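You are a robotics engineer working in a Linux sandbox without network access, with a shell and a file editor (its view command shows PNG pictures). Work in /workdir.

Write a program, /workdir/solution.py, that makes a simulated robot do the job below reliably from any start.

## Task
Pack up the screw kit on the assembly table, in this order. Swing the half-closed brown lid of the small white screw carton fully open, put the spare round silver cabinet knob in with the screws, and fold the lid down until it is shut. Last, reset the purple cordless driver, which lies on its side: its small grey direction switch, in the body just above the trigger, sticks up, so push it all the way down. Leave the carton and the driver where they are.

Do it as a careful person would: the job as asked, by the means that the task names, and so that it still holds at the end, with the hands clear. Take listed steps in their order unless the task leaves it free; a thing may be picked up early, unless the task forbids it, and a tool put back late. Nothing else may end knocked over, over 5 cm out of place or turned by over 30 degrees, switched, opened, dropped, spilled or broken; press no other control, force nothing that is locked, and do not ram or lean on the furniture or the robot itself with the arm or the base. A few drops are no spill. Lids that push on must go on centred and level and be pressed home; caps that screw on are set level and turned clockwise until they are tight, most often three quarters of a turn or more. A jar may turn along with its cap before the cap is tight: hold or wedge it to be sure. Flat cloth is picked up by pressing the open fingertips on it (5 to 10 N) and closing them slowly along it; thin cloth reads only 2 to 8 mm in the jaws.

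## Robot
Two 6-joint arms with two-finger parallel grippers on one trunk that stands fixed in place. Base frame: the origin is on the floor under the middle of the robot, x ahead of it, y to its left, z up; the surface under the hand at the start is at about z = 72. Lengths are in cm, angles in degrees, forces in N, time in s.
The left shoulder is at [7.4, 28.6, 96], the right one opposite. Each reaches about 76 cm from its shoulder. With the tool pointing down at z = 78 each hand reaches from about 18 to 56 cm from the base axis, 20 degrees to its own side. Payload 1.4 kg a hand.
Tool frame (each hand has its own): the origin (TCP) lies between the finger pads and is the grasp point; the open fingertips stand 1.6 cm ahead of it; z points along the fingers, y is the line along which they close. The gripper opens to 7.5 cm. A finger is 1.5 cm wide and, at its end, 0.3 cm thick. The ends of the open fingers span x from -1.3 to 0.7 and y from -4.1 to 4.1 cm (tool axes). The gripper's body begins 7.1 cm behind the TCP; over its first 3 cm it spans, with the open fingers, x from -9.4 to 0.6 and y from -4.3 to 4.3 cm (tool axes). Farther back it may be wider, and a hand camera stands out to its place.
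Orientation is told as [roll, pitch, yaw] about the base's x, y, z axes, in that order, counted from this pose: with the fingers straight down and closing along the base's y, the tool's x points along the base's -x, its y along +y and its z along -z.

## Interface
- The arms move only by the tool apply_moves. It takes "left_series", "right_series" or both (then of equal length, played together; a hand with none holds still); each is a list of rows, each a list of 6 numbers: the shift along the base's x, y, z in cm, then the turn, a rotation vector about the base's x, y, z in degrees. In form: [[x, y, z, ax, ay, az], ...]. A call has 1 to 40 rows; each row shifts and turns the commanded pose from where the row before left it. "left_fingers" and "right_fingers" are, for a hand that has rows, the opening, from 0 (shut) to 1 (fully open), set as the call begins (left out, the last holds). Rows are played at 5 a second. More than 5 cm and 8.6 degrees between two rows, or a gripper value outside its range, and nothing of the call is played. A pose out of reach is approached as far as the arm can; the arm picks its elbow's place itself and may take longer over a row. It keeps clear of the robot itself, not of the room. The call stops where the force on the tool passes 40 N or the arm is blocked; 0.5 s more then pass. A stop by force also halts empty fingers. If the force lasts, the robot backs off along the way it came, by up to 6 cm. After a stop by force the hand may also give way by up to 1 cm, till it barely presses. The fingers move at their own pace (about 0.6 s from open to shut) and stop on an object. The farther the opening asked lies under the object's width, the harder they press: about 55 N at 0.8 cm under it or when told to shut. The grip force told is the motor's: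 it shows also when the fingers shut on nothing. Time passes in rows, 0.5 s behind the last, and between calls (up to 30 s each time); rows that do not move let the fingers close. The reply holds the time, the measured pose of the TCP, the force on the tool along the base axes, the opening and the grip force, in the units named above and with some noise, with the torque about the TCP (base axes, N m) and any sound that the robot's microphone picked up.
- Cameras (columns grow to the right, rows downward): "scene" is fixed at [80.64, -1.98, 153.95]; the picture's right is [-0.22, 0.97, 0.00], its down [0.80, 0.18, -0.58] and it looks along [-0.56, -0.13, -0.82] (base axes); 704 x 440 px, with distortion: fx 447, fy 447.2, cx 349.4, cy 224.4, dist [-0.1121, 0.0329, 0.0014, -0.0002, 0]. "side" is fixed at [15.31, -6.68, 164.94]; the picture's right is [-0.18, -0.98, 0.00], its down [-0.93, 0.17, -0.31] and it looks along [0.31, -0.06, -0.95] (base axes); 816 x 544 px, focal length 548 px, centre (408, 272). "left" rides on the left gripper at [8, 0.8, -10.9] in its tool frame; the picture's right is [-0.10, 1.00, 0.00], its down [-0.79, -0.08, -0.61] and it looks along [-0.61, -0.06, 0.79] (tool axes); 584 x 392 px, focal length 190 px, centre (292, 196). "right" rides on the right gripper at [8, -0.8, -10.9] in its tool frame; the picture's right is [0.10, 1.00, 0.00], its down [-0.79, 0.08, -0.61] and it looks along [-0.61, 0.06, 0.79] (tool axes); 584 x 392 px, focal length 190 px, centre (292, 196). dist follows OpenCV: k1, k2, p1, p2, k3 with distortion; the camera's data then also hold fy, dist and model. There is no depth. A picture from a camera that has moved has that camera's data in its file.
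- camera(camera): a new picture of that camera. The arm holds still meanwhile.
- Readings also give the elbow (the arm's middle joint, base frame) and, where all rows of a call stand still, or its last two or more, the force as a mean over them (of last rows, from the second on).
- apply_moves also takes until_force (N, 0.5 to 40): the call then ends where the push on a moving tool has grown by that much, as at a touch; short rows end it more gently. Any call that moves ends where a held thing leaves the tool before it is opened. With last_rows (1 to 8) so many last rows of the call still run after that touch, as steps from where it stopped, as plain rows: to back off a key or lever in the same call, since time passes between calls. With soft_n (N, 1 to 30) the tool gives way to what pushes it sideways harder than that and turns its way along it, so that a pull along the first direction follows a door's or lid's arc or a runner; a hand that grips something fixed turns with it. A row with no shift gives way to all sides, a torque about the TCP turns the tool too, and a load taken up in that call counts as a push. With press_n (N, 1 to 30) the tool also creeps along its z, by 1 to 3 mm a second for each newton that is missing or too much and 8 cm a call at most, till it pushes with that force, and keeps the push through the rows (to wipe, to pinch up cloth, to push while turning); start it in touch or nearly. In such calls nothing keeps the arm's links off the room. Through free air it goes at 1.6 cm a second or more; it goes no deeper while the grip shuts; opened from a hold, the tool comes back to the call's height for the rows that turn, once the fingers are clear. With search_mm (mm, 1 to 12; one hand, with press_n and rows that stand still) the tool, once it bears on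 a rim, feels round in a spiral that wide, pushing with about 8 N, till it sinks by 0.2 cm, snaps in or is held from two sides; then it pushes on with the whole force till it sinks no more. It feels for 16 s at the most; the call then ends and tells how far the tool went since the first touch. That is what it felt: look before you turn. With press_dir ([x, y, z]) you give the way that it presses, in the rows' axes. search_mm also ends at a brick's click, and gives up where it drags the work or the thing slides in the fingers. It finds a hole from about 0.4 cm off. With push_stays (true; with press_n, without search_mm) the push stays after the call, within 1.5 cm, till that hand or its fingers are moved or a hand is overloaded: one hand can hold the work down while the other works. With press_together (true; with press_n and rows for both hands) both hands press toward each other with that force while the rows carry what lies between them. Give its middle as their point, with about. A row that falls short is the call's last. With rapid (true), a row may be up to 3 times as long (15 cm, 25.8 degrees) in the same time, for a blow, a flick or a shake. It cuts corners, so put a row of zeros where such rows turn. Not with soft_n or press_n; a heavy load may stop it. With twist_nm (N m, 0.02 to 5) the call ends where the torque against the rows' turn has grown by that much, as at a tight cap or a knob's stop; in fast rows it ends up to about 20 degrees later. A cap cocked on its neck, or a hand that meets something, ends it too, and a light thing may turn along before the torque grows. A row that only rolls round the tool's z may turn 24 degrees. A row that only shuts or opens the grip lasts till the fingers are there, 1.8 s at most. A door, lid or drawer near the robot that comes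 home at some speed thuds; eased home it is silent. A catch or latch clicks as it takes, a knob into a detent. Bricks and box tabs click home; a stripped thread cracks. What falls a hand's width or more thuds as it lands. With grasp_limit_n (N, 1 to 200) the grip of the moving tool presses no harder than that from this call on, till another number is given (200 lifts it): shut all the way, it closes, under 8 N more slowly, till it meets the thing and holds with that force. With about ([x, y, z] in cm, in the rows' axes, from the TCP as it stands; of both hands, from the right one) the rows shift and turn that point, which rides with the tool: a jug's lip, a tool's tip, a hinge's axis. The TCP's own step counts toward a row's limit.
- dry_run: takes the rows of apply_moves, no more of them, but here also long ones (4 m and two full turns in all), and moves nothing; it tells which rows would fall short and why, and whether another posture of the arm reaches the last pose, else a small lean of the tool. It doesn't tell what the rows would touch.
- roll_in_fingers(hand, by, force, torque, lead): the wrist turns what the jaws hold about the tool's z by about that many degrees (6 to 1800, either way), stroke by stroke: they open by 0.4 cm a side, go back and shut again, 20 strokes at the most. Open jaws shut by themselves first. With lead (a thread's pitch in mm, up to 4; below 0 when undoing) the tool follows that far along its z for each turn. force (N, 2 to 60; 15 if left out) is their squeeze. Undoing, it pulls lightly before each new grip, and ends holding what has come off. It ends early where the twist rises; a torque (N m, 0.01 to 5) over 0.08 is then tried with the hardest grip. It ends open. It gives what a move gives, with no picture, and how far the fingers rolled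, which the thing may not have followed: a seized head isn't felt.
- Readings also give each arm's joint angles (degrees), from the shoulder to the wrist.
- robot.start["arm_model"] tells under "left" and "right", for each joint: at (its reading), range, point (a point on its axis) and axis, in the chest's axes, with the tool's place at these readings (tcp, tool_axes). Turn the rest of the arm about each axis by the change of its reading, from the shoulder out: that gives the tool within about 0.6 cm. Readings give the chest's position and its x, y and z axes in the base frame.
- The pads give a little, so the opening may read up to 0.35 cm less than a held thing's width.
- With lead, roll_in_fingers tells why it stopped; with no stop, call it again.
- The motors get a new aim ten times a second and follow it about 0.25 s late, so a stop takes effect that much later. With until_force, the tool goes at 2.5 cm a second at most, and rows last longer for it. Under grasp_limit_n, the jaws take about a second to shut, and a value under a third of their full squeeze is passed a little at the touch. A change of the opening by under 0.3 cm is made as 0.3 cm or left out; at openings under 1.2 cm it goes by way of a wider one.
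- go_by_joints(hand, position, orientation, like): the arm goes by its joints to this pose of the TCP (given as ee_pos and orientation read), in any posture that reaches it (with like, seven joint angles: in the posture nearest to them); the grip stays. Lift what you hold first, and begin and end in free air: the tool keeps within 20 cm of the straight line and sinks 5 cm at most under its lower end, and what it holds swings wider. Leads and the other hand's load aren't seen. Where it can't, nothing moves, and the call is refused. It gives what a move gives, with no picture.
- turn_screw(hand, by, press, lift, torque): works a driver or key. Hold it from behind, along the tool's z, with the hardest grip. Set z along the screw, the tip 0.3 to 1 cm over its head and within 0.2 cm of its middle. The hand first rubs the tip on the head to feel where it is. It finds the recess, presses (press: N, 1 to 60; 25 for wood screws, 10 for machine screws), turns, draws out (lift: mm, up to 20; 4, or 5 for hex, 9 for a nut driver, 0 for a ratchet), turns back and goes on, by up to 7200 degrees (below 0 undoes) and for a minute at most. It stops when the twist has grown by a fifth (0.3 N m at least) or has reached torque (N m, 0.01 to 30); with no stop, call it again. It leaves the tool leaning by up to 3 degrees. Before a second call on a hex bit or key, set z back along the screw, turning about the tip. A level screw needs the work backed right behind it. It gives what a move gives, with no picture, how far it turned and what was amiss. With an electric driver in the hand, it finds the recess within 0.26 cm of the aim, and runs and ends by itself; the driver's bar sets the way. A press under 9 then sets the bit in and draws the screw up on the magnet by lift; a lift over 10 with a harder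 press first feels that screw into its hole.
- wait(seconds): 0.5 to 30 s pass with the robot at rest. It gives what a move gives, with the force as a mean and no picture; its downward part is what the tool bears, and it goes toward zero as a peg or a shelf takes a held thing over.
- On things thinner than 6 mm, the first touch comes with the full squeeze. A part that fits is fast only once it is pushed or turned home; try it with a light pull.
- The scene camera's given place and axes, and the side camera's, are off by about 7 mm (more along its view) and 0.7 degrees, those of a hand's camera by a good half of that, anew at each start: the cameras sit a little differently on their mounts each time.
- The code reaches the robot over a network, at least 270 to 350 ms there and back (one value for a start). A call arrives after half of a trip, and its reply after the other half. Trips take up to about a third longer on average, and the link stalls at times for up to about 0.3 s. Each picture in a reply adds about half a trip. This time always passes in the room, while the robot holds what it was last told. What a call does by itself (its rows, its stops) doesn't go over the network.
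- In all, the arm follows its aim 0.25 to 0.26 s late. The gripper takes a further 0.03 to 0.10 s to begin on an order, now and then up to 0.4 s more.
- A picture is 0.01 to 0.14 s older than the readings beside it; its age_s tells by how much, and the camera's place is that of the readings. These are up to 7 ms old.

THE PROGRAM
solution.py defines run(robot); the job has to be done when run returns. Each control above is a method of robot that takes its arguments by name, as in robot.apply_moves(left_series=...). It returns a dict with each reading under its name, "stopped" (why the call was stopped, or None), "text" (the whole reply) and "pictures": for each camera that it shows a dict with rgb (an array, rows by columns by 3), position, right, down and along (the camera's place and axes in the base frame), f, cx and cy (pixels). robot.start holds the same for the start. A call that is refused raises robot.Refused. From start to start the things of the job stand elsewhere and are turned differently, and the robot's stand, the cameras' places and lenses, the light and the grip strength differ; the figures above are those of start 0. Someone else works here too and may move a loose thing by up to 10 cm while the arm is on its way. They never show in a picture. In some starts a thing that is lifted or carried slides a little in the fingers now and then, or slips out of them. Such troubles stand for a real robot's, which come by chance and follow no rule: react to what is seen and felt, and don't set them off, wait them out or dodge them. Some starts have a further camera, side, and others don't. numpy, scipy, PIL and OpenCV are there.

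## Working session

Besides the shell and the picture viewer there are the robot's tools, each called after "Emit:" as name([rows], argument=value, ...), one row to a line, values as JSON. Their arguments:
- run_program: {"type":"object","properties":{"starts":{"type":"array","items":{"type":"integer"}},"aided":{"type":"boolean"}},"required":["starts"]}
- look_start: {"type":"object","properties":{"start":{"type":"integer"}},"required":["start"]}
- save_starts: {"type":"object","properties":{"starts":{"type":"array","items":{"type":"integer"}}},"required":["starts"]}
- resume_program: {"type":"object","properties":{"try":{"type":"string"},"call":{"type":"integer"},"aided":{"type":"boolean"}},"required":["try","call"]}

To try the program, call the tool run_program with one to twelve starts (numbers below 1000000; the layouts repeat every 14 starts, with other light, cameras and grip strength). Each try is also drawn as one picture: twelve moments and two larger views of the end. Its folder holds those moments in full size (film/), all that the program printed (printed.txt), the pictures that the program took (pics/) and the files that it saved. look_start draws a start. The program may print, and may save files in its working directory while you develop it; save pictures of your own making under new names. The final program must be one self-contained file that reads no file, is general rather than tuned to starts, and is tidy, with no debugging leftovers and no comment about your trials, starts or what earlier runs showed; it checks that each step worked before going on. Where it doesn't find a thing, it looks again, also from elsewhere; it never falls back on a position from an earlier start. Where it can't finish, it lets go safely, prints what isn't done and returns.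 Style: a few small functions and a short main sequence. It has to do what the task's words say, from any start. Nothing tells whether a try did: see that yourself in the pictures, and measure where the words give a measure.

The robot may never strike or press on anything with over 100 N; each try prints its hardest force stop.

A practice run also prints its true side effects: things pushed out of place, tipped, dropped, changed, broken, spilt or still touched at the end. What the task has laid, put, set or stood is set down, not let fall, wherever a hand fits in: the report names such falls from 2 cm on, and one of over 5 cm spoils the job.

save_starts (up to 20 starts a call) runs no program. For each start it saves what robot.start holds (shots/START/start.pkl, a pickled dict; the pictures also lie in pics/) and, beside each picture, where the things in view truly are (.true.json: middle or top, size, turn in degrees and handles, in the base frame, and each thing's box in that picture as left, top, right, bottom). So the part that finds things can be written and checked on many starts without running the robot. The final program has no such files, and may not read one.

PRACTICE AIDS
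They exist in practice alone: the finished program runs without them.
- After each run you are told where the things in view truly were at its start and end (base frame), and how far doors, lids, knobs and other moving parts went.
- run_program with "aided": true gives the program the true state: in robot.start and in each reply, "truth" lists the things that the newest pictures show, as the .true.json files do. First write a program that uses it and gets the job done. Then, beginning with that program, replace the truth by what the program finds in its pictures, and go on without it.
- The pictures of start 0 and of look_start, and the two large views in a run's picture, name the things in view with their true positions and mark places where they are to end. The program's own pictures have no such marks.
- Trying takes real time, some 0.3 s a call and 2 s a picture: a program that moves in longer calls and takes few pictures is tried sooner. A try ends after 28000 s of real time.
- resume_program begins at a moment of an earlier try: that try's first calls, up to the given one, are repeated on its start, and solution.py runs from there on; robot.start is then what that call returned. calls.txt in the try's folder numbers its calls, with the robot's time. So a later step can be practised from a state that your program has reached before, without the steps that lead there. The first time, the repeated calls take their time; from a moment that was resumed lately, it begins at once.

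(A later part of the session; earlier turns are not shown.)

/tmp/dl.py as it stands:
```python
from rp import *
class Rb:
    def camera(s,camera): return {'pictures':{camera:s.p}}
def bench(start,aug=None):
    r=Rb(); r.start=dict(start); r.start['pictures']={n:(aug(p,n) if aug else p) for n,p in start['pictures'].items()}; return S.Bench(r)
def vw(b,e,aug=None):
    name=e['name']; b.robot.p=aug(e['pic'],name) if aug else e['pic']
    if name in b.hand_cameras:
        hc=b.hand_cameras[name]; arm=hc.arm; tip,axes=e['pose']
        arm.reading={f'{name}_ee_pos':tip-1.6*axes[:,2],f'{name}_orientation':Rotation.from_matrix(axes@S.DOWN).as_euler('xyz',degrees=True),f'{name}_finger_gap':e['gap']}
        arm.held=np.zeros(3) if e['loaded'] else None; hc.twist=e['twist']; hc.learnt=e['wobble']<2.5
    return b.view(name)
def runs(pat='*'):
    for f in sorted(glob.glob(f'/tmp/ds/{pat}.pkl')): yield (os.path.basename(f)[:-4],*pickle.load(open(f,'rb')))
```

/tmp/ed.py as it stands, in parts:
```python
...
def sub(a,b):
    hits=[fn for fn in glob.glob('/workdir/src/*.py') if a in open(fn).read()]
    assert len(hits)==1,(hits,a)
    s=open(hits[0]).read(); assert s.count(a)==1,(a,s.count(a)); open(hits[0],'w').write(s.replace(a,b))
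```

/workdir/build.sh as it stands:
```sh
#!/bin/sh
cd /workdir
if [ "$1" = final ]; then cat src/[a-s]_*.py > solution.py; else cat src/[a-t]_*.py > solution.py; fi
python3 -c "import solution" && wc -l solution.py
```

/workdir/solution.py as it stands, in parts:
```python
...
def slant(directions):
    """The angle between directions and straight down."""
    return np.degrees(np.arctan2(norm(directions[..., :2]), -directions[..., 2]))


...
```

```bash
cd /workdir && sed -n 1130,1449p solution.py
```

```text
        merit = hovering(spot, hover, axes, parts, like) - (axes[:, 2, 1] / 0.16) ** 2
        merit += np.minimum(clearance(tips, axes, BODY, CLUTTER), 0) - 4 * (axes[:, :, 1] @ stem) ** 2
        hand, things = balls(GRASP_GAP), except_for(parts, "table")
        return merit, [Stage(hover, axes, hand, parts), Stage((hover + tips) / 2, axes, hand, parts),
                       Stage(tips, axes, balls(GRASP_GAP, 2.5), parts), Stage(tips, axes, hand, things)]
    return course


def sliding(ahead, knob, parts, like=None):
    """The course on which the lower of the open fingers comes down behind the knob and pushes it ahead."""
    lying = 45 < knob[4] < 135
    spot = np.r_[knob_parts(knob)[0].corners.mean(0)[:2], knob[2] + (0.8 if lying else 1.5)]

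    def course(arm):
        axes = arm.attitudes(spot, 5)
        axes = axes[arm.slack(spot + 3 * Z, axes) > -10]
        to_finger = -(OPENING / 2 + 0.1) * np.copysign(1, axes[:, 2, 1:2]) * axes[:, :, 1]
        first = spot - (2.3 + lying) * ahead - to_finger - lowest_corner(axes)
        last = first + (SLIDE + 1.3) * ahead
        merit = hovering(spot, first + 6 * Z, axes, parts, like) + 2 * np.abs(axes[:, :, 1] @ ahead)
        merit += np.minimum(clearance(last, axes, BODY, CLUTTER), 0)
        hand = balls(OPENING, 2)
        stages = [Stage(first + up * Z, axes, hand, parts, -1) for up in (6, 3, 0)]
        return merit, stages + [Stage(first, axes, balls(OPENING), knob_parts(knob)),
                                Stage(last, axes, hand, FURNITURE), Stage(last, axes, hand, parts, -1)]
    return course


def knob_under_lid(bench):
    """Whether the knob is much harder to get at with the lid open than with it half shut."""
    def ease(angle):
        knob, parts = bench.knob.pose, bench.parts_with_lid(angle, bench.knob)
        way = plan(bench.arms, grasping(knob, parts))
        if way:
            return way[0]
        return -50 if any(plan(bench.arms, sliding(ahead, knob, parts)) for ahead in COMPASS) else -99
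    return ease(LID_OPEN) < ease(45) - (8 if bench.carton.pose[4] > LID_BEHIND else 3.5)


def check_hold(arm):
    if arm.gap < 0.6:
        raise Trouble("the knob is not in the fingers")


def see_neighbours(bench, arm, like):
    """The fixed cameras are some way off, so the hand itself has to see what stands near the knob."""
    for thing in (bench.carton, bench.driver):
        near = min(part.distance(bench.knob.pose[:3] + 2 * Z) for part in thing.parts) < 8
        if (near and not thing.seen_by_hand) or not bench.hand_cameras[arm.name].learnt:
            bench.look(arm.name, bench.knob, bench.inspect(arm, thing, like).view)


def hover_over_knob(bench, working, what, gap):
    """Bring a hand over the knob until it sees it where expected. Returns the arm and its way from there."""
    knob = bench.knob

    def way(arm=None, like=None):
        return bench.plan(bench.afresh(working(knob.pose, bench.parts(knob), like)), what, arm)

    for _ in range(4):
        arm, poses = way()
        see_neighbours(bench, arm, poses[0][1])
        poses = way(arm)[1]
        for _ in range(3):
            bench.go(arm, poses[0], gap)
            before, axes = knob.pose, poses[0][1]
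            if not bench.look(arm.name, knob):
                eye = arm.eye
                if bench.search(knob):
                    knob.pose = None
                    raise Trouble("the knob is gone from its place")
                if norm(knob.pose[:2] - before[:2]) < 3:
                    bench.spent_eyes.append(eye)
                break
            if norm(knob.pose[:2] - before[:2]) > 4:
                break
            poses = way(arm, axes)[1]
            if angle_between(poses[0][1], axes) < 8 and norm(poses[0][0] - arm.pose[0]) < 1.8:
                return arm, poses
    raise Trouble("the knob does not stay in its place")


def bareness(view, spots):
    """How surely the view shows bare table round each of some spots."""
    return sample(view.colours["table"], view.project(spots[:, None] + lathe(Z, 0, (0, 2), (0, 4), (0, 6)))).mean(1)


def best_slide(bench, view):
    """The direction in which a hand can best push the knob over bare table toward where it can be taken."""
    knob, parts = bench.knob.pose, bench.parts(bench.knob)
    options = []
    for ahead in COMPASS:
        push = plan(bench.arms, sliding(ahead, knob, parts))
        for far in SLIDE * np.arange(1, 5) if push else ():
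            there = knob + np.r_[far * ahead, 0, 0]
            if min(part.distance(there[:3] + Z) for part in except_for(parts, "table")) < 1.3:
                break
            take = plan(bench.arms, grasping(there, parts))
            if take:
                options.append((push[0] + take[0] + 5 * bareness(view, there[None, :3])[0] - 1.5 * far, ahead))
    if not options:
        raise Trouble("no hand can get at the knob")
    return max(options, key=lambda option: option[0])[1]


def slide_knob(bench):
    """Push the knob a little way out from where no hand can take it."""
    bench.park()
    ahead = best_slide(bench, bench.view("scene"))
    arm, poses = hover_over_knob(bench, partial(sliding, ahead), "push the knob", OPENING)
    arm.settle(poses[1], 0.3, 3)
    arm.settle(poses[2], 0.25, 3)
    arm.move(poses[-1:], 0.4, rest=2)
    arm.withdraw(2 * Z - ahead, 4 * Z)
    bench.knob.pose[:3] += SLIDE * ahead
    if not bench.look(arm.name, bench.knob):
        bench.find(bench.knob)


def pick_knob(bench):
    """Take the knob off the table. Returns the arm that holds it."""
    for _ in range(6):
        if plan(bench.arms, grasping(bench.knob.pose, bench.parts(bench.knob))):
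            break
        slide_knob(bench)
    arm, poses = hover_over_knob(bench, grasping, "take the knob", GRASP_GAP)
    arm.settle(poses[1], 0.3, 3)
    arm.settle(poses[2], 0.25, 3)
    arm.grip(0)
    check_hold(arm)
    tip, axes = arm.taken_at = arm.pose
    arm.held = (middle_of(bench.knob.parts) - tip) @ axes
    arm.move([(tip + 1.5 * Z, axes), (poses[0][0] + Z, axes)], 1)
    check_hold(arm)
    return arm


def set_down(bench, arm, poses):
    """Carry the knob to the first pose, lower it through the others, let go and draw back."""
    bench.go(arm, poses[0])
    arm.settle(poses[0], 0.5, 2)
    for pose in poses[1:]:
        check_hold(arm)
        arm.move([pose], 0.8, rest=1)
    arm.settle(poses[-1], 0.8, 1, leeway=1.4)  # The knob may come to rest on the screws.
    check_hold(arm)
    tip, axes = arm.pose
    arm.grip(max(arm.gap + 1, 3.6))
    bench.knob.pose = np.r_[(tip + axes @ arm.held)[:2], bench.knob.pose[2:]]
    arm.held = None
    arm.withdraw(poses[0][0] - poses[-1][0] + Z)


def laying(bench, view):
    """The course on which the held knob is set down, as it was taken, on bare table clear of the lid."""
    x, y, yaw = grid(range(-24, 25, 2), range(-24, 25, 2), (-25, 0, 25)).T
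    spots = bench.knob.pose[:3] + np.c_[x, y, 0 * x]
    parts = except_for(bench.parts(bench.knob) + bench.parts_with_lid(LID_OPEN, bench.knob), "table")
    room = np.min([part.distance(spots + 6 * Z) for part in parts], axis=0)

    def course(arm):
        tip, axes = arm.taken_at
        swing = about(Z, arm.azimuth(spots) - arm.azimuth(tip) + yaw)
        tips, axes = spots + swing @ (tip - bench.knob.pose[:3]), swing @ axes
        merit = 6 * bareness(view, spots) + np.minimum(room, 7) / 2 - norm(spots - tip) / 10 - abs(yaw) / 50
        merit -= np.maximum(norm(spots - arm.base - TABLE * Z) - 55, 0) / 4
        hand = np.r_[balls(GRASP_GAP), [[*arm.held, 3]]]
        return merit, [Stage(tips - back * axes[:, :, 2] + 0.1 * Z, axes, hand, parts) for back in (5, 1.5, 0)]
    return course


def move_knob_aside(bench):
    bench.park()
    view = bench.view("scene")
    arm = pick_knob(bench)
    set_down(bench, arm, bench.plan(laying(bench, view), "set the knob aside", arm)[1])
    if not bench.look(arm.name, bench.knob):
        bench.find(bench.knob)


def placing(bench):
    """The course on which the held knob goes straight down into the carton."""
    carton = bench.carton.pose
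    walls = except_for(bench.parts(bench.knob), "floor", "table")

    def course(arm):
        axes, hand = arm.attitudes(carton[:3]), np.r_[balls(4), [[*arm.held, 1.8]]]
        local = (hand[:, :3] - arm.held) @ np.swapaxes(axes, -1, -2) @ about(Z, carton[3]) + 2.6 * Z
        radii = np.where(local[..., 2] - hand[:, 3] < 8, hand[:, 3], -99)[..., None]
        middle = ((local + radii).max(1) + (local - radii).min(1)) / 2 * [1, 1, 0]
        tips = on_thing(carton, 2.6 * Z - middle) - axes @ arm.held
        merit = -slant(axes[:, :, 2]) / 30 - angle_between(axes, arm.pose[1]) / 90
        return merit, [Stage(tips + up * Z, axes, hand, walls) for up in (9.5, 5, 1.5, 0)]
    return course


def knob_packed(bench):
    """Whether a look into the carton, with one hand or the other, shows the knob."""
    def steep(eyes):
        return -slant(middle_of(bench.carton.parts[:5]) - eyes) / 3
    for arm in sorted(bench.arms, key=lambda arm: norm(arm.pose[0] - bench.carton.pose[:3])):
        if plan([arm], viewing(middle_of(bench.carton.parts), 15, bench.parts())):
            view = bench.inspect(arm, bench.carton, telling=steep).view
            if bench.carton.contents(view) > WIDER_THAN_SCREWS:
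                return True
    return False


def pack_knob(bench):
    if bench.knob.pose is None and bench.carton.pose[4] > 100 and knob_packed(bench):
        return
    if bench.knob.pose is None or bench.carton.pose[4] < LID_BEHIND or knob_under_lid(bench):
        open_lid(bench)
    arm, what = pick_knob(bench), "reach into the carton"
    bench.go(arm, bench.plan(placing(bench), what, arm)[1][0])
    check_hold(arm)
    if not bench.look(arm.name, bench.carton):
        bench.inspect(arm, bench.carton)
    set_down(bench, arm, bench.plan(placing(bench), what, arm)[1])
    bench.knob.pose = None
    if not knob_packed(bench) and not bench.search(bench.knob):
        raise Trouble("the knob has landed outside the carton")


# ---------------------------------------------------------------- the switch

# Where on the switch each press aims, and how hard it bears.
PRESSES = [((0, 0), 11), ((-0.25, -0.25), 16), ((0.25, 0.1), 16), ((0, -0.5), 22), ((-0.3, 0.3), 22), ((0, 0), 30)]


def pressing(bench, aim, like=None):
    """The course on which the shut fingers come down on the switch, their straight side to the motor."""
    driver, parts = bench.driver.pose, bench.parts()
    spot, to_motor = on_thing(driver, SWITCH_FLUSH + [*aim, 0]), about(Z, driver[3]) @ Y
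    beside = except_for(parts, "switch", "neck", "handle")

    def course(arm):
        axes = arm.attitudes(spot)
        real = bench.hand_cameras[arm.name].twist @ axes
        dip, bank = -real[:, 2, 0], -real[:, 2, 1]
        tips = spot - 0.75 * real[:, :, 0] - np.clip(bank, -0.2, 0.2)[:, None] * real[:, :, 1]
        merit = 10 * (real[:, :, 0] @ to_motor - 1) - ((dip - 0.12) / 0.1) ** 2 - (bank / 0.25) ** 2
        if like is not None:
            merit -= angle_between(axes, like) / 10
        return merit, [Stage(tips + 5 * Z, axes, balls(OPENING), parts),
                       Stage(tips + 2 * Z, axes, balls(0, 4), beside), Stage(tips, axes, balls(0, 6), beside)]
    return course


def switch_height(bench, arm):
    """Hover over the switch and see how far it sticks up."""
    for _ in range(3):
        hover = bench.plan(pressing(bench, (0, 0)), "press the switch", arm)[1][0]
        bench.go(arm, hover, OPENING)
        before, sighting = bench.driver.pose, bench.look(arm.name, bench.driver)
        if not sighting:
            bench.inspect(arm, bench.driver)
        elif norm(sighting.pose[:2] - before[:2]) < 2:
            return bench.driver.switch_height(sighting.view)
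    raise Trouble("the switch cannot be made out")


def reset_switch(bench):
    arm, poses = bench.plan(pressing(bench, (0, 0)), "press the switch")
    bench.inspect(arm, bench.driver, poses[0][1])
    switch_height(bench, arm)
    for aim, force in PRESSES:
        flush = bench.plan(pressing(bench, aim, arm.pose[1]), "press the switch", arm)[1][-1]
        arm.grip(0)
        arm.bear_down(flush, force)
        arm.withdraw(4 * Z)
        if switch_height(bench, arm) < 0.05:
            return
    raise Trouble("the switch does not go all the way down")


# ---------------------------------------------------------------- the job

def let_go(bench):
    """Put back whatever a hand holds, and take both hands out of the way."""
    for arm in bench.arms:
        if arm.pose[0][2] < TABLE + 11:
            arm.move([(arm.pose[0] + min(TABLE + 11 - arm.pose[0][2], 6) * Z, arm.pose[1])])
        if arm.loaded and arm.gap > 0.6:
            tip, axes = arm.taken_at
            set_down(bench, arm, [(tip - back * axes[:, 2], axes) for back in (5, 1.5, 0)])
        elif arm.loaded:
            arm.held = bench.knob.pose = None
    bench.park()


def survey(bench):
    bench.find(*bench.things)
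    bench.carton.lid_known = True


def attempt(bench, step, tries=8):
    """Do a step; after a trouble let go, look at the table anew and begin it again."""
    for number in range(tries):
        try:
            if number:
                let_go(bench)
                bench.look_anew()
            step(bench)
            return True
        except Exception as trouble:  # Whatever goes wrong, the hands still have to let go and clear.
            print(f"Trouble: {trouble}.")
    return False


def run(robot):
    bench = Bench(robot)
    to_do = {"find the things": survey, "open the lid": open_lid,
             "put the knob in": pack_knob, "shut the lid": shut_lid, "reset the switch": reset_switch}
    for name, step in list(to_do.items()):
        if not attempt(bench, step):
            break
        del to_do[name]
    attempt(bench, let_go, 1)
    print("Not done: " + ", ".join(to_do) + "." if to_do else "All done.")
```

```bash
cd /workdir && sed -n '724p;811p;1115p' solution.py && cat /tmp/ed.py
```

```text
            return max(sightings, default=None, key=lambda one: one.colour + one.edges + 0.08 * (one is sightings[0]))
# One pose of a way of working, for many ways at once, with the balls that have to clear the parts by some least room.
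    merit = -slant(axes[:, :, 2]) / 30 - (slant(spot - eyes) / 40) ** 2 - np.where(covered > 2, np.inf, 1.5 * covered)
import re,glob
def sub(a,b):
    hits=[fn for fn in glob.glob('/workdir/src/*.py') if a in open(fn).read()]
    assert len(hits)==1,(hits,a)
    s=open(hits[0]).read(); assert s.count(a)==1,(a,s.count(a)); open(hits[0],'w').write(s.replace(a,b))
```

```bash
cd /tmp && python3 - <<'EOF'
from ed import sub
sub("""            return max(sightings, default=None, key=lambda one: one.colour + one.edges + 0.08 * (one is sightings[0]))
""","""            return max(sightings, default=None,
                       key=lambda one: one.colour + one.edges + 0.08 * (one is sightings[0]))
""")
sub("""# One pose of a way of working, for many ways at once, with the balls that have to clear the parts by some least room.
""","""# One pose of a way of working, for many ways at once. The hand's balls have to clear the parts by the least room.
""")
sub("""    merit = -slant(axes[:, :, 2]) / 30 - (slant(spot - eyes) / 40) ** 2 - np.where(covered > 2, np.inf, 1.5 * covered)
""","""    merit = -slant(axes[:, :, 2]) / 30 - (slant(spot - eyes) / 40) ** 2
    merit -= np.where(covered > 2, np.inf, 1.5 * covered)
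""")
EOF
cd /workdir && ./build.sh final && awk 'length>116 {print FILENAME": "FNR": "length}' solution.py; python3 -m pyflakes solution.py 2>&1 | head; grep -n "truth\|open(\|imwrite\|_PUSH" solution.py; cp solution.py final_v3.py
```

```text
1451 solution.py
python3.13: No module named pyflakes
```

Emit:
run_program(starts=[253,254,255,256,257,258,259])

```text
start 253: the program ran to its end; ended at 223 s after 82 calls; force stops 0; side effects: none; picture: runs/057_start253/film.png
truly, at the start (base frame, cm): carton lid middle [51.9, 4.5, 83.1], turned to 39.8 degrees (shut 0.0, open 170.0); cabinet knob middle [69.2, -0.9, 73.3], turned -121.0 degrees; open screw carton middle [51.8, 3.7, 75.7], turned 80.0 degrees; cordless driver direction switch middle [67.2, -16.0, 75.5], slid to 0.8 (shut 0.0, open 0.8); carcass screw middle [51.8, 5.1, 72.8], turned 78.0 degrees; carcass screw middle [56.3, 3.9, 72.8], turned 87.0 degrees; battery pack middle [64.0, -29.7, 75.7], turned -18.0 degrees
truly, at the end (base frame, cm): carton lid middle [51.4, 3.3, 79.6], turned to -0.0 degrees (shut 0.0, open 170.0); cabinet knob middle [52.9, 3.6, 73.7], turned -84.0 degrees; open screw carton middle [51.5, 3.7, 75.7], turned 79.0 degrees; cordless driver direction switch middle [67.8, -15.8, 74.7], slid to -0.0 (shut 0.0, open 0.8)
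truly, parts that move: carton lid turns from 0 (shut) to 170 (open) degrees: 39.8 at the start, -0 to 170 on the way, -0 at the end; cordless driver direction switch slides from 0 (shut) to 8 (open) mm: 8 at the start, -0 to 8 on the way, -0 at the end; cordless driver trigger slides from 0 (shut) to 8 (open) mm: -0 at the start, -0 to -0 on the way, -0 at the end; cordless driver chuck turns from 0 (shut) to 360 (open) degrees: -0 at the start, -0 to -0 on the way, -0 at the end; battery release button turns from 0 (shut) to 10 (open) degrees: -0 at the start, -0 to -0 on the way, -0 at the end
All done.

start 254: the program ran to its end; ended at 210 s after 77 calls; force stops 0; side effects: none; picture: runs/057_start254/film.png
truly, at the start (base frame, cm): carton lid middle [39.0, 1.0, 83.1], turned to 39.8 degrees (shut 0.0, open 170.0); cabinet knob middle [60.0, 14.6, 73.3], turned 123.0 degrees; open screw carton middle [38.8, 1.8, 75.7], turned -76.0 degrees; cordless driver direction switch middle [62.2, -16.0, 75.5], slid to 0.8 (shut 0.0, open 0.8); carcass screw middle [36.5, 2.3, 72.8], turned -70.0 degrees; carcass screw middle [34.8, -0.1, 72.8], turned -69.0 degrees; carcass screw middle [39.3, 0.6, 72.8], turned -78.0 degrees; carcass screw middle [40.6, 3.1, 72.8], turned -74.0 degrees; carcass screw middle [42.6, 4.1, 72.8], turned -70.0 degrees; battery pack middle [59.0, -29.7, 75.7], turned -18.0 degrees; cordless driver middle [63.5, -19.2, 75.2], turned -18.0 degrees; cordless driver trigger middle [64.4, -18.3, 75.1], slid to -0.0 (shut 0.0, open 0.8)
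truly, at the end (base frame, cm): carton lid middle [38.6, 3.2, 79.6], turned to -0.0 degrees (shut 0.0, open 170.0); cabinet knob middle [37.9, 3.1, 74.1], turned 155.0 degrees; open screw carton middle [38.7, 2.8, 75.7], turned -79.0 degrees; cordless driver direction switch middle [62.2, -16.0, 74.7], slid to -0.0 (shut 0.0, open 0.8)
truly, parts that move: carton lid turns from 0 (shut) to 170 (open) degrees: 39.8 at the start, -0 to 170 on the way, -0 at the end; cordless driver direction switch slides from 0 (shut) to 8 (open) mm: 8 at the start, -0 to 8 on the way, -0 at the end; cordless driver trigger slides from 0 (shut) to 8 (open) mm: -0 at the start, -0 to -0 on the way, -0 at the end; battery release button turns from 0 (shut) to 10 (open) degrees: -0 at the start, -0 to -0 on the way, -0 at the end; cordless driver chuck turns from 0 (shut) to 360 (open) degrees: -0 at the start, -0 to -0 on the way, -0 at the end
All done.

start 255: the program ran to its end; ended at 245 s after 84 calls; force stops 0; side effects: none; picture: runs/057_start255/film.png
truly, at the start (base frame, cm): carton lid middle [43.0, -12.1, 83.1], turned to 39.8 degrees (shut 0.0, open 170.0); cabinet knob middle [60.2, 17.1, 73.3], turned -13.0 degrees; open screw carton middle [42.9, -12.9, 75.7], turned 83.0 degrees; cordless driver direction switch middle [62.2, -16.0, 75.5], slid to 0.8 (shut 0.0, open 0.8); carcass screw middle [38.5, -13.7, 72.8], turned 89.0 degrees; carcass screw middle [40.8, -13.5, 72.8], turned 85.0 degrees; carcass screw middle [42.9, -11.5, 72.8], turned 81.0 degrees; carcass screw middle [44.9, -14.1, 72.8], turned 88.0 degrees; carcass screw middle [47.4, -12.5, 72.8], turned 90.0 degrees; battery pack middle [59.0, -29.7, 75.7],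 turned -18.0 degrees; cordless driver middle [63.5, -19.2, 75.2], turned -18.0 degrees; cordless driver trigger middle [64.4, -18.3, 75.1], slid to -0.0 (shut 0.0, open 0.8)
truly, at the end (base frame, cm): carton lid middle [43.3, -12.7, 79.6], turned to -0.0 degrees (shut 0.0, open 170.0); cabinet knob middle [44.1, -13.8, 74.2], turned -128.0 degrees; open screw carton middle [43.3, -12.2, 75.7], turned 87.0 degrees; cordless driver direction switch middle [62.2, -16.0, 74.7], slid to -0.0 (shut 0.0, open 0.8)
truly, parts that move: carton lid turns from 0 (shut) to 170 (open) degrees: 39.8 at the start, -0 to 170 on the way, -0 at the end; cordless driver direction switch slides from 0 (shut) to 8 (open) mm: 8 at the start, 0 to 8 on the way, -0 at the end; cordless driver trigger slides from 0 (shut) to 8 (open) mm: -0 at the start, -0 to -0 on the way, -0 at the end; battery release button turns from 0 (shut) to 10 (open) degrees: -0 at the start, -0 to -0 on the way, -0 at the end; cordless driver chuck turns from 0 (shut) to 360 (open) degrees: -0 at the start, -0 to -0 on the way, -0 at the end
All done.

start 256: the program ran to its end; ended at 1016 s after 275 calls; force stops 0; side effects: none; picture: runs/057_start256/film.png
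truly, at the start (base frame, cm): carton lid middle [40.6, 1.4, 83.1], turned to 39.8 degrees (shut 0.0, open 170.0); cabinet knob middle [48.4, 13.1, 73.3], turned -68.0 degrees; open screw carton middle [40.2, 0.7, 75.7], turned 61.0 degrees; cordless driver direction switch middle [62.2, -16.0, 75.5], slid to 0.8 (shut 0.0, open 0.8); carcass screw middle [35.8, 1.6, 72.8], turned 68.0 degrees; carcass screw middle [38.0, 1.0, 72.8], turned 63.0 degrees; carcass screw middle [40.7, 2.0, 72.8], turned 59.0 degrees; carcass screw middle [41.6, -1.1, 72.8], turned 67.0 degrees; carcass screw middle [44.5, -0.6, 72.8], turned 68.0 degrees; battery pack middle [59.0, -29.7, 75.7], turned -18.0 degrees; cordless driver middle [63.5, -19.2, 75.2], turned -18.0 degrees; cordless driver trigger middle [64.4, -18.3, 75.1], slid to -0.0 (shut 0.0, open 0.8)
truly, at the end (base frame, cm): carton lid middle [40.3, 0.2, 79.6], turned to -0.0 degrees (shut 0.0, open 170.0); open screw carton middle [40.5, 0.6, 75.7], turned 60.0 degrees; cordless driver direction switch middle [62.2, -16.0, 74.7], slid to -0.0 (shut 0.0, open 0.8)
truly, parts that move: carton lid turns from 0 (shut) to 170 (open) degrees: 39.8 at the start, -0 to 170 on the way, -0 at the end; cordless driver direction switch slides from 0 (shut) to 8 (open) mm: 8 at the start, -0 to 8 on the way, -0 at the end; cordless driver trigger slides from 0 (shut) to 8 (open) mm: -0 at the start, -0 to -0 on the way, -0 at the end; cordless driver chuck turns from 0 (shut) to 360 (open) degrees: -0 at the start, -0 to -0 on the way, -0 at the end; battery release button turns from 0 (shut) to 10 (open) degrees: -0 at the start, -0 to -0 on the way, -0 at the end
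Trouble: the knob does not stay in its place.
Trouble: the knob is not in the fingers.
Trouble: the knob is gone from its place.
Trouble: the knob is not in the fingers.
All done.

start 257: the program ran to its end; ended at 261 s after 87 calls; force stops 0; side effects: none; picture: runs/057_start257/film.png
truly, at the start (base frame, cm): carton lid middle [45.6, -9.6, 83.1], turned to 39.8 degrees (shut 0.0, open 170.0); cabinet knob middle [57.6, 3.2, 73.3], turned -168.0 degrees; open screw carton middle [45.5, -10.4, 75.7], turned 84.0 degrees; cordless driver direction switch middle [62.2, -16.0, 75.5], slid to 0.8 (shut 0.0, open 0.8); carcass screw middle [41.1, -11.3, 72.8], turned 90.0 degrees; carcass screw middle [43.4, -11.0, 72.8], turned 86.0 degrees; carcass screw middle [45.5, -9.0, 72.8], turned 82.0 degrees; carcass screw middle [47.5, -11.6, 72.8], turned 90.0 degrees; battery pack middle [59.0, -29.7, 75.7], turned -18.0 degrees; cordless driver middle [63.5, -19.2, 75.2], turned -18.0 degrees; cordless driver trigger middle [64.4, -18.3, 75.1], slid to -0.0 (shut 0.0, open 0.8)
truly, at the end (base frame, cm): carton lid middle [45.7, -10.9, 79.6], turned to -0.0 degrees (shut 0.0, open 170.0); cabinet knob middle [48.0, -11.3, 73.7], turned 50.0 degrees; open screw carton middle [45.8, -10.5, 75.7], turned 84.0 degrees; cordless driver direction switch middle [62.2, -16.0, 74.7], slid to -0.0 (shut 0.0, open 0.8)
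truly, parts that move: carton lid turns from 0 (shut) to 170 (open) degrees: 39.8 at the start, -0 to 170 on the way, -0 at the end; cordless driver direction switch slides from 0 (shut) to 8 (open) mm: 8 at the start, -0 to 8 on the way, -0 at the end; cordless driver trigger slides from 0 (shut) to 8 (open) mm: -0 at the start, -0 to -0 on the way, -0 at the end; battery release button turns from 0 (shut) to 10 (open) degrees: -0 at the start, -0 to -0 on the way, -0 at the end; cordless driver chuck turns from 0 (shut) to 360 (open) degrees: -0 at the start, -0 to -0 on the way, -0 at the end
All done.

start 258: the program ran to its end; ended at 236 s after 87 calls; force stops 0; side effects: none; picture: runs/057_start258/film.png
truly, at the start (base frame, cm): carton lid middle [41.9, 11.8, 83.1], turned to 39.8 degrees (shut 0.0, open 170.0); cabinet knob middle [63.7, -2.5, 73.3], turned -17.0 degrees; open screw carton middle [41.6, 12.5, 75.7], turned -65.0 degrees; cordless driver direction switch middle [62.2, -16.0, 75.5], slid to 0.8 (shut 0.0, open 0.8); carcass screw middle [39.3, 12.5, 72.8], turned -59.0 degrees; carcass screw middle [42.3, 11.4, 72.8], turned -67.0 degrees; carcass screw middle [43.1, 14.2, 72.8], turned -63.0 degrees; carcass screw middle [44.9, 15.6, 72.8], turned -58.0 degrees
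truly, at the end (base frame, cm): carton lid middle [42.0, 13.4, 79.6], turned to -0.0 degrees (shut 0.0, open 170.0); cabinet knob middle [45.8, 11.2, 74.2], turned 50.0 degrees; open screw carton middle [42.2, 13.0, 75.7], turned -66.0 degrees; cordless driver direction switch middle [62.2, -16.0, 74.7], slid to -0.0 (shut 0.0, open 0.8)
truly, parts that move: carton lid turns from 0 (shut) to 170 (open) degrees: 39.8 at the start, -0 to 170 on the way, -0 at the end; cordless driver direction switch slides from 0 (shut) to 8 (open) mm: 8 at the start, -0 to 8 on the way, -0 at the end; cordless driver trigger slides from 0 (shut) to 8 (open) mm: -0 at the start, -0 to -0 on the way, -0 at the end; cordless driver chuck turns from 0 (shut) to 360 (open) degrees: -0 at the start, -0 to -0 on the way, -0 at the end; battery release button turns from 0 (shut) to 10 (open) degrees: -0 at the start, -0 to -0 on the way, -0 at the end
All done.

start 259: the program ran to its end; ended at 232 s after 82 calls; force stops 0; side effects: none; picture: runs/057_start259/film.png
truly, at the start (base frame, cm): carton lid middle [42.7, -10.4, 83.1], turned to 39.8 degrees (shut 0.0, open 170.0); cabinet knob middle [55.2, -8.5, 73.3], turned 69.0 degrees; open screw carton middle [43.1, -9.7, 75.7], turned -119.0 degrees; cordless driver direction switch middle [62.2, -21.0, 75.5], slid to 0.8 (shut 0.0, open 0.8); carcass screw middle [38.8, -8.4, 72.8], turned -112.0 degrees; carcass screw middle [42.6, -10.9, 72.8], turned -121.0 degrees; carcass screw middle [41.7, -7.8, 72.8], turned -113.0 degrees; carcass screw middle [45.3, -9.9, 72.8], turned -117.0 degrees; carcass screw middle [47.5, -10.6, 72.8], turned -112.0 degrees; battery pack middle [59.0, -34.7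, 75.7], turned -18.0 degrees; cordless driver middle [63.5, -24.2, 75.2], turned -18.0 degrees; cordless driver trigger middle [64.4, -23.3, 75.1], slid to -0.0 (shut 0.0, open 0.8)
truly, at the end (base frame, cm): carton lid middle [43.6, -9.6, 79.6], turned to -0.0 degrees (shut 0.0, open 170.0); cabinet knob middle [40.2, -9.6, 73.7], turned 89.0 degrees; open screw carton middle [43.3, -10.0, 75.7], turned -124.0 degrees; cordless driver direction switch middle [62.2, -21.0, 74.7], slid to -0.0 (shut 0.0, open 0.8)
truly, parts that move: carton lid turns from 0 (shut) to 170 (open) degrees: 39.8 at the start, -0 to 170 on the way, -0 at the end; cordless driver direction switch slides from 0 (shut) to 8 (open) mm: 8 at the start, -0 to 8 on the way, -0 at the end; cordless driver trigger slides from 0 (shut) to 8 (open) mm: -0 at the start, -0 to -0 on the way, -0 at the end; cordless driver chuck turns from 0 (shut) to 360 (open) degrees: -0 at the start, -0 to -0 on the way, -0 at the end; battery release button turns from 0 (shut) to 10 (open) degrees: -0 at the start, -0 to -0 on the way, -0 at the end
All done.
```

View /workdir/runs/057_start256/film.png

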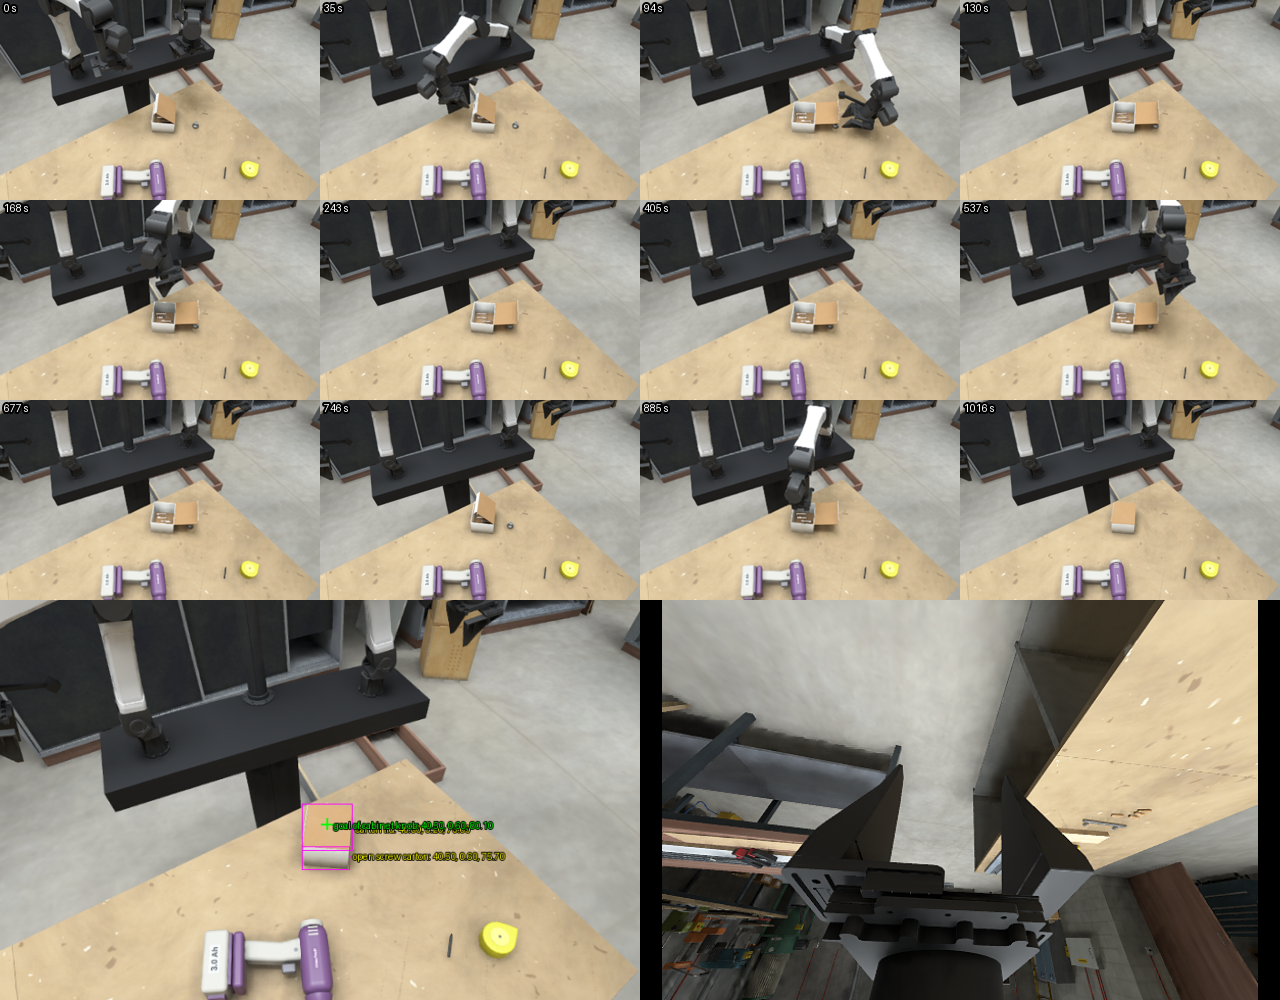

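```bash
cd /workdir/runs/057_start256 && ls && ls pics | head -150 | tr '\n' ' ' && head -c 14000 calls.txt; cat /tmp/k2.py
```

```text
calls.txt
film
film.png
pics
printed.txt
solution.py
000_left.json 000_left.png 000_right.json 000_right.png 000_scene.json 000_scene.png 000_side.json 000_side.png 005_scene.json 005_scene.png 009_left.json 009_left.png 027_left.json 027_left.png 030_left.json 030_left.png 033_scene.json 033_scene.png 036_left.json 036_left.png 039_left.json 039_left.png 042_scene.json 042_scene.png 045_left.json 045_left.png 048_left.json 048_left.png 051_scene.json 051_scene.png 054_left.json 054_left.png 057_left.json 057_left.png 060_scene.json 060_scene.png 061_scene.json 061_scene.png 064_left.json 064_left.png 067_left.json 067_left.png 077_scene.json 077_scene.png 079_right.json 079_right.png 083_left.json 083_left.png 086_scene.json 086_scene.png 087_side.json 087_side.png 089_right.json 089_right.png 093_left.json 093_left.png 097_right.json 097_right.png 101_left.json 101_left.png 105_right.json 105_right.png 109_left.json 109_left.png 111_left.json 111_left.png 115_right.json 115_right.png 119_left.json 119_left.png 122_right.json 122_right.png 126_left.json 126_left.png 130_right.json 130_right.png 132_scene.json 132_scene.png 134_left.json 134_left.png 136_left.json 136_left.png 140_right.json 140_right.png 142_scene.json 142_scene.png 143_side.json 143_side.png 145_right.json 145_right.png 149_left.json 149_left.png 152_right.json 152_right.png 156_left.json 156_left.png 159_right.json 159_right.png 163_left.json 163_left.png 165_left.json 165_left.png 168_right.json 168_right.png 172_left.json 172_left.png 175_right.json 175_right.png 179_left.json 179_left.png 182_right.json 182_right.png 186_left.json 186_left.png 196_left.json 196_left.png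 199_left.json 199_left.png 208_left.json 208_left.png 210_scene.json 210_scene.png 211_scene.json 211_scene.png 213_left.json 213_left.png 215_left.json 215_left.png 226_left.json 226_left.png 230_left.json 230_left.png 240_left.json 240_left.png 242_left.json 242_left.png 249_scene.json 249_scene.png 251_left.json 251_left.png 253_left.json 253_left.png 255_left.json 255_left.png 264_left.json 264_left.png 274_left.json 274_left.png 276_left.json 276_left.png 1 5.2 s apply_moves
2 10.5 s apply_moves
3 10.8 s camera
4 24.1 s apply_moves
5 25.3 s apply_moves
6 25.7 s camera
7 29.2 s apply_moves
8 30.9 s apply_moves
9 32.1 s apply_moves
10 33.3 s apply_moves
11 34.6 s apply_moves
12 40.2 s apply_moves
13 41.8 s apply_moves
14 44.3 s apply_moves
15 46.0 s apply_moves
16 47.4 s apply_moves
17 49.2 s apply_moves
18 52.1 s apply_moves
19 52.4 s camera
20 66.7 s apply_moves
21 67.0 s camera
22 75.0 s apply_moves
23 75.4 s camera
24 85.0 s apply_moves
25 85.4 s camera
26 93.5 s apply_moves
27 93.8 s camera
28 102.3 s apply_moves
29 102.7 s camera
30 113.1 s apply_moves
31 113.5 s camera
32 121.4 s apply_moves
33 121.7 s camera
34 129.5 s apply_moves
35 129.8 s camera
36 140.8 s apply_moves
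37 141.1 s camera
38 149.4 s apply_moves
39 149.8 s camera
40 158.0 s apply_moves
41 158.4 s camera
42 159.7 s camera
43 168.4 s apply_moves
44 168.7 s camera
45 183.9 s apply_moves
46 184.2 s camera
47 186.8 s apply_moves
48 188.1 s apply_moves
49 189.7 s apply_moves
50 191.0 s apply_moves
51 192.2 s apply_moves
52 195.3 s apply_moves
53 196.9 s apply_moves
54 204.4 s apply_moves
55 204.7 s camera
56 214.1 s apply_moves
57 214.5 s camera
58 227.9 s apply_moves
59 235.0 s apply_moves
60 235.3 s camera
61 242.8 s apply_moves
62 243.2 s camera
63 244.9 s camera
64 253.5 s apply_moves
65 253.8 s camera
66 262.4 s apply_moves
67 269.5 s apply_moves
68 269.8 s camera
69 278.6 s apply_moves
70 285.9 s apply_moves
71 286.2 s camera
72 295.0 s apply_moves
73 302.2 s apply_moves
74 302.6 s camera
75 311.1 s apply_moves
76 317.6 s apply_moves
77 317.9 s camera
78 325.8 s apply_moves
79 332.3 s apply_moves
80 332.6 s camera
81 337.1 s apply_moves
82 337.4 s camera
83 347.6 s apply_moves
84 356.3 s apply_moves
85 356.7 s camera
86 367.0 s apply_moves
87 375.7 s apply_moves
88 376.0 s camera
89 386.2 s apply_moves
90 394.9 s apply_moves
91 395.2 s camera
92 405.1 s apply_moves
93 413.6 s apply_moves
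94 414.0 s camera
95 423.9 s apply_moves
96 432.4 s apply_moves
97 432.7 s camera
98 442.6 s apply_moves
99 443.0 s camera
100 450.5 s apply_moves
101 450.8 s camera
102 454.1 s apply_moves
103 454.4 s camera
104 462.0 s apply_moves
105 470.1 s apply_moves
106 470.4 s camera
107 478.9 s apply_moves
108 479.3 s camera
109 480.9 s camera
110 489.5 s apply_moves
111 489.8 s camera
112 498.1 s apply_moves
113 505.2 s apply_moves
114 505.5 s camera
115 514.0 s apply_moves
116 521.2 s apply_moves
117 521.6 s camera
118 530.2 s apply_moves
119 537.5 s apply_moves
120 537.8 s camera
121 546.2 s apply_moves
122 552.7 s apply_moves
123 553.0 s camera
124 560.8 s apply_moves
125 567.3 s apply_moves
126 567.6 s camera
127 571.9 s apply_moves
128 572.2 s camera
129 582.2 s apply_moves
130 590.8 s apply_moves
131 591.2 s camera
132 601.3 s apply_moves
133 610.0 s apply_moves
134 610.3 s camera
135 620.3 s apply_moves
136 629.0 s apply_moves
137 629.4 s camera
138 639.4 s apply_moves
139 647.9 s apply_moves
140 648.2 s camera
141 657.9 s apply_moves
142 666.4 s apply_moves
143 666.8 s camera
144 676.8 s apply_moves
145 683.3 s apply_moves
146 683.6 s camera
147 686.8 s apply_moves
148 688.0 s apply_moves
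149 689.6 s apply_moves
150 690.9 s apply_moves
151 694.5 s apply_moves
152 698.3 s apply_moves
153 701.2 s apply_moves
154 703.3 s apply_moves
155 707.5 s apply_moves
156 707.8 s camera
157 714.1 s apply_moves
158 714.5 s camera
159 717.6 s apply_moves
160 719.0 s apply_moves
161 723.5 s apply_moves
162 724.8 s apply_moves
163 726.6 s apply_moves
164 728.2 s apply_moves
165 730.1 s apply_moves
166 733.0 s apply_moves
167 733.3 s camera
168 741.9 s apply_moves
169 742.2 s camera
170 746.2 s camera
171 755.5 s apply_moves
172 755.8 s camera
173 760.3 s apply_moves
174 760.6 s camera
175 763.1 s apply_moves
176 764.8 s apply_moves
177 767.8 s apply_moves
178 770.0 s apply_moves
179 772.6 s apply_moves
180 773.8 s apply_moves
181 775.8 s apply_moves
182 777.7 s apply_moves
183 779.7 s apply_moves
184 781.9 s apply_moves
185 782.3 s camera
186 792.0 s apply_moves
187 793.3 s apply_moves
188 793.6 s camera
189 797.1 s apply_moves
190 798.8 s apply_moves
191 804.5 s apply_moves
192 805.5 s apply_moves
193 807.5 s apply_moves
194 809.2 s apply_moves
195 810.6 s apply_moves
196 812.5 s apply_moves
197 815.6 s apply_moves
198 816.0 s camera
199 822.7 s apply_moves
200 823.1 s camera
201 825.9 s apply_moves
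202 827.5 s apply_moves
203 830.6 s apply_moves
204 832.3 s apply_moves
205 838.4 s apply_moves
206 838.8 s camera
207 847.4 s apply_moves
208 847.8 s camera
209 858.9 s apply_moves
210 859.3 s camera
211 864.0 s apply_moves
212 864.3 s camera
213 866.7 s apply_moves
214 868.0 s apply_moves
215 869.2 s apply_moves
216 870.9 s apply_moves
217 872.1 s apply_moves
218 875.1 s apply_moves
219 877.4 s apply_moves
220 882.2 s apply_moves
221 882.5 s camera
222 884.9 s apply_moves
223 887.1 s apply_moves
224 889.2 s apply_moves
225 890.7 s apply_moves
226 892.7 s apply_moves
227 896.0 s apply_moves
228 897.4 s apply_moves
229 901.7 s apply_moves
230 902.0 s camera
231 907.2 s apply_moves
232 907.7 s camera
233 910.9 s apply_moves
234 912.2 s apply_moves
235 913.8 s apply_moves
236 915.0 s apply_moves
237 918.9 s apply_moves
238 922.8 s apply_moves
239 925.3 s apply_moves
240 927.4 s apply_moves
241 931.6 s apply_moves
242 932.0 s camera
243 936.8 s apply_moves
244 937.1 s camera
245 940.6 s apply_moves
246 942.0 s apply_moves
247 947.7 s apply_moves
248 949.1 s apply_moves
249 951.4 s apply_moves
250 953.0 s apply_moves
251 954.8 s apply_moves
252 956.2 s apply_moves
253 958.0 s apply_moves
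254 960.7 s apply_moves
255 961.0 s camera
256 969.1 s apply_moves
257 976.1 s apply_moves
258 976.7 s camera
259 979.7 s apply_moves
260 980.0 s camera
261 984.3 s apply_moves
262 986.1 s apply_moves
263 988.0 s apply_moves
264 989.4 s apply_moves
265 990.6 s apply_moves
266 992.1 s apply_moves
267 993.5 s apply_moves
268 998.4 s apply_moves
269 1000.2 s apply_moves
270 1002.1 s apply_moves
271 1003.9 s apply_moves
272 1005.8 s apply_moves
273 1006.1 s camera
274 1007.8 s apply_moves
275 1015.9 s apply_moves
from dl import *
L=pickle.load(open('/workdir/runs/'+sys.argv[1]+'/log.pkl','rb'))
st=pickle.load(open('/workdir/shots/247/start.pkl','rb')) if '247' in sys.argv[1] else L[0]
class R:
    start=st
    def camera(s,camera): return s.e
r=R(); b=S.Bench(r); ims=[]
for i in map(int,sys.argv[2:]):
    e=r.e=L[i]; name=list(e['pictures'])[0]
    hc=b.hand_cameras[name]; hc.arm.reading=reading(name,e['pictures'][name],e['gap']); hc.twist=e['twist']; hc.learnt=e['wobble']<2.5
    for t in b.things: t.pose=e['known'][t.name]
    v=b.view(name).without(b.carton.parts+b.driver.parts); k=b.knob
    c=v.project(k.pose[:3]).astype(int)
    p=k.refine(v,k.pose,3); q,vv,ed=S.fit_edges(v,k.shape,p,[2,2,.6,5,.001],k.reaches)
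    parts=k.shape(q); shown=vv.shows(vv.project(S.patches(vv,parts)[0])).mean()
    print(i,k.pose,q,'edges',ed,'shown',shown,'col',S.colour_scores(vv,parts,np.zeros((1,3)))[0]/max(shown,.4),'bare',vv.mean("table", S.lathe(S.Z, q[:3], (1, 3), (1, 4), (1, 5))))
    im=draw(vv,parts); im[v.free<.5]//=2
    x0=np.clip(c[0]-70,0,584-140); y0=np.clip(c[1]-60,0,392-120)
    ims.append(np.vstack([cv2.resize(a[y0:y0+120,x0:x0+140],None,fx=2.5,fy=2.5) for a in (im,cmap(v))]))
cv2.imwrite('/tmp/v.png',np.hstack(ims))
```

```bash
cd /workdir/runs/057_start256/pics && cat > /tmp/mont.py <<'EOF'
import sys,cv2,numpy as np,glob
d=sys.argv[1]; ims=[]
for n in sys.argv[3:]:
    f=glob.glob(f'{d}/pics/{int(n):03d}_*.png')[0]; im=cv2.imread(f)
    if 'scene' in f: im=im[150:420,200:602]
    im=cv2.resize(im,(500,336)); cv2.putText(im,f.split('/')[-1],(5,20),0,0.6,(0,255,0),2); ims.append(im)
while len(ims)%3: ims.append(ims[0]*0)
cv2.imwrite(sys.argv[2],np.vstack([np.hstack(ims[i:i+3]) for i in range(0,len(ims),3)]))
EOF
python3 /tmp/mont.py /workdir/runs/057_start256 /tmp/m1.png 30 33 36 39 42 45 48 54 57 64 67 77; python3 /tmp/mont.py /workdir/runs/057_start256 /tmp/m2.png 79 83 86 210 213 215 226 230 240 242 249 251; ls | tail -60 | grep png | tr '\n' ' '; cat ../printed.txt
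```

```text
168_right.png 172_left.png 175_right.png 179_left.png 182_right.png 186_left.png 196_left.png 199_left.png 208_left.png 210_scene.png 211_scene.png 213_left.png 215_left.png 226_left.png 230_left.png 240_left.png 242_left.png 249_scene.png 251_left.png 253_left.png 255_left.png 264_left.png 274_left.png 276_left.png 287_left.png 289_left.png 300_left.png 303_right.png 305_right.png 319_right.png Trouble: the knob does not stay in its place.
Trouble: the knob is not in the fingers.
Trouble: the knob is gone from its place.
Trouble: the knob is not in the fingers.
All done.
```

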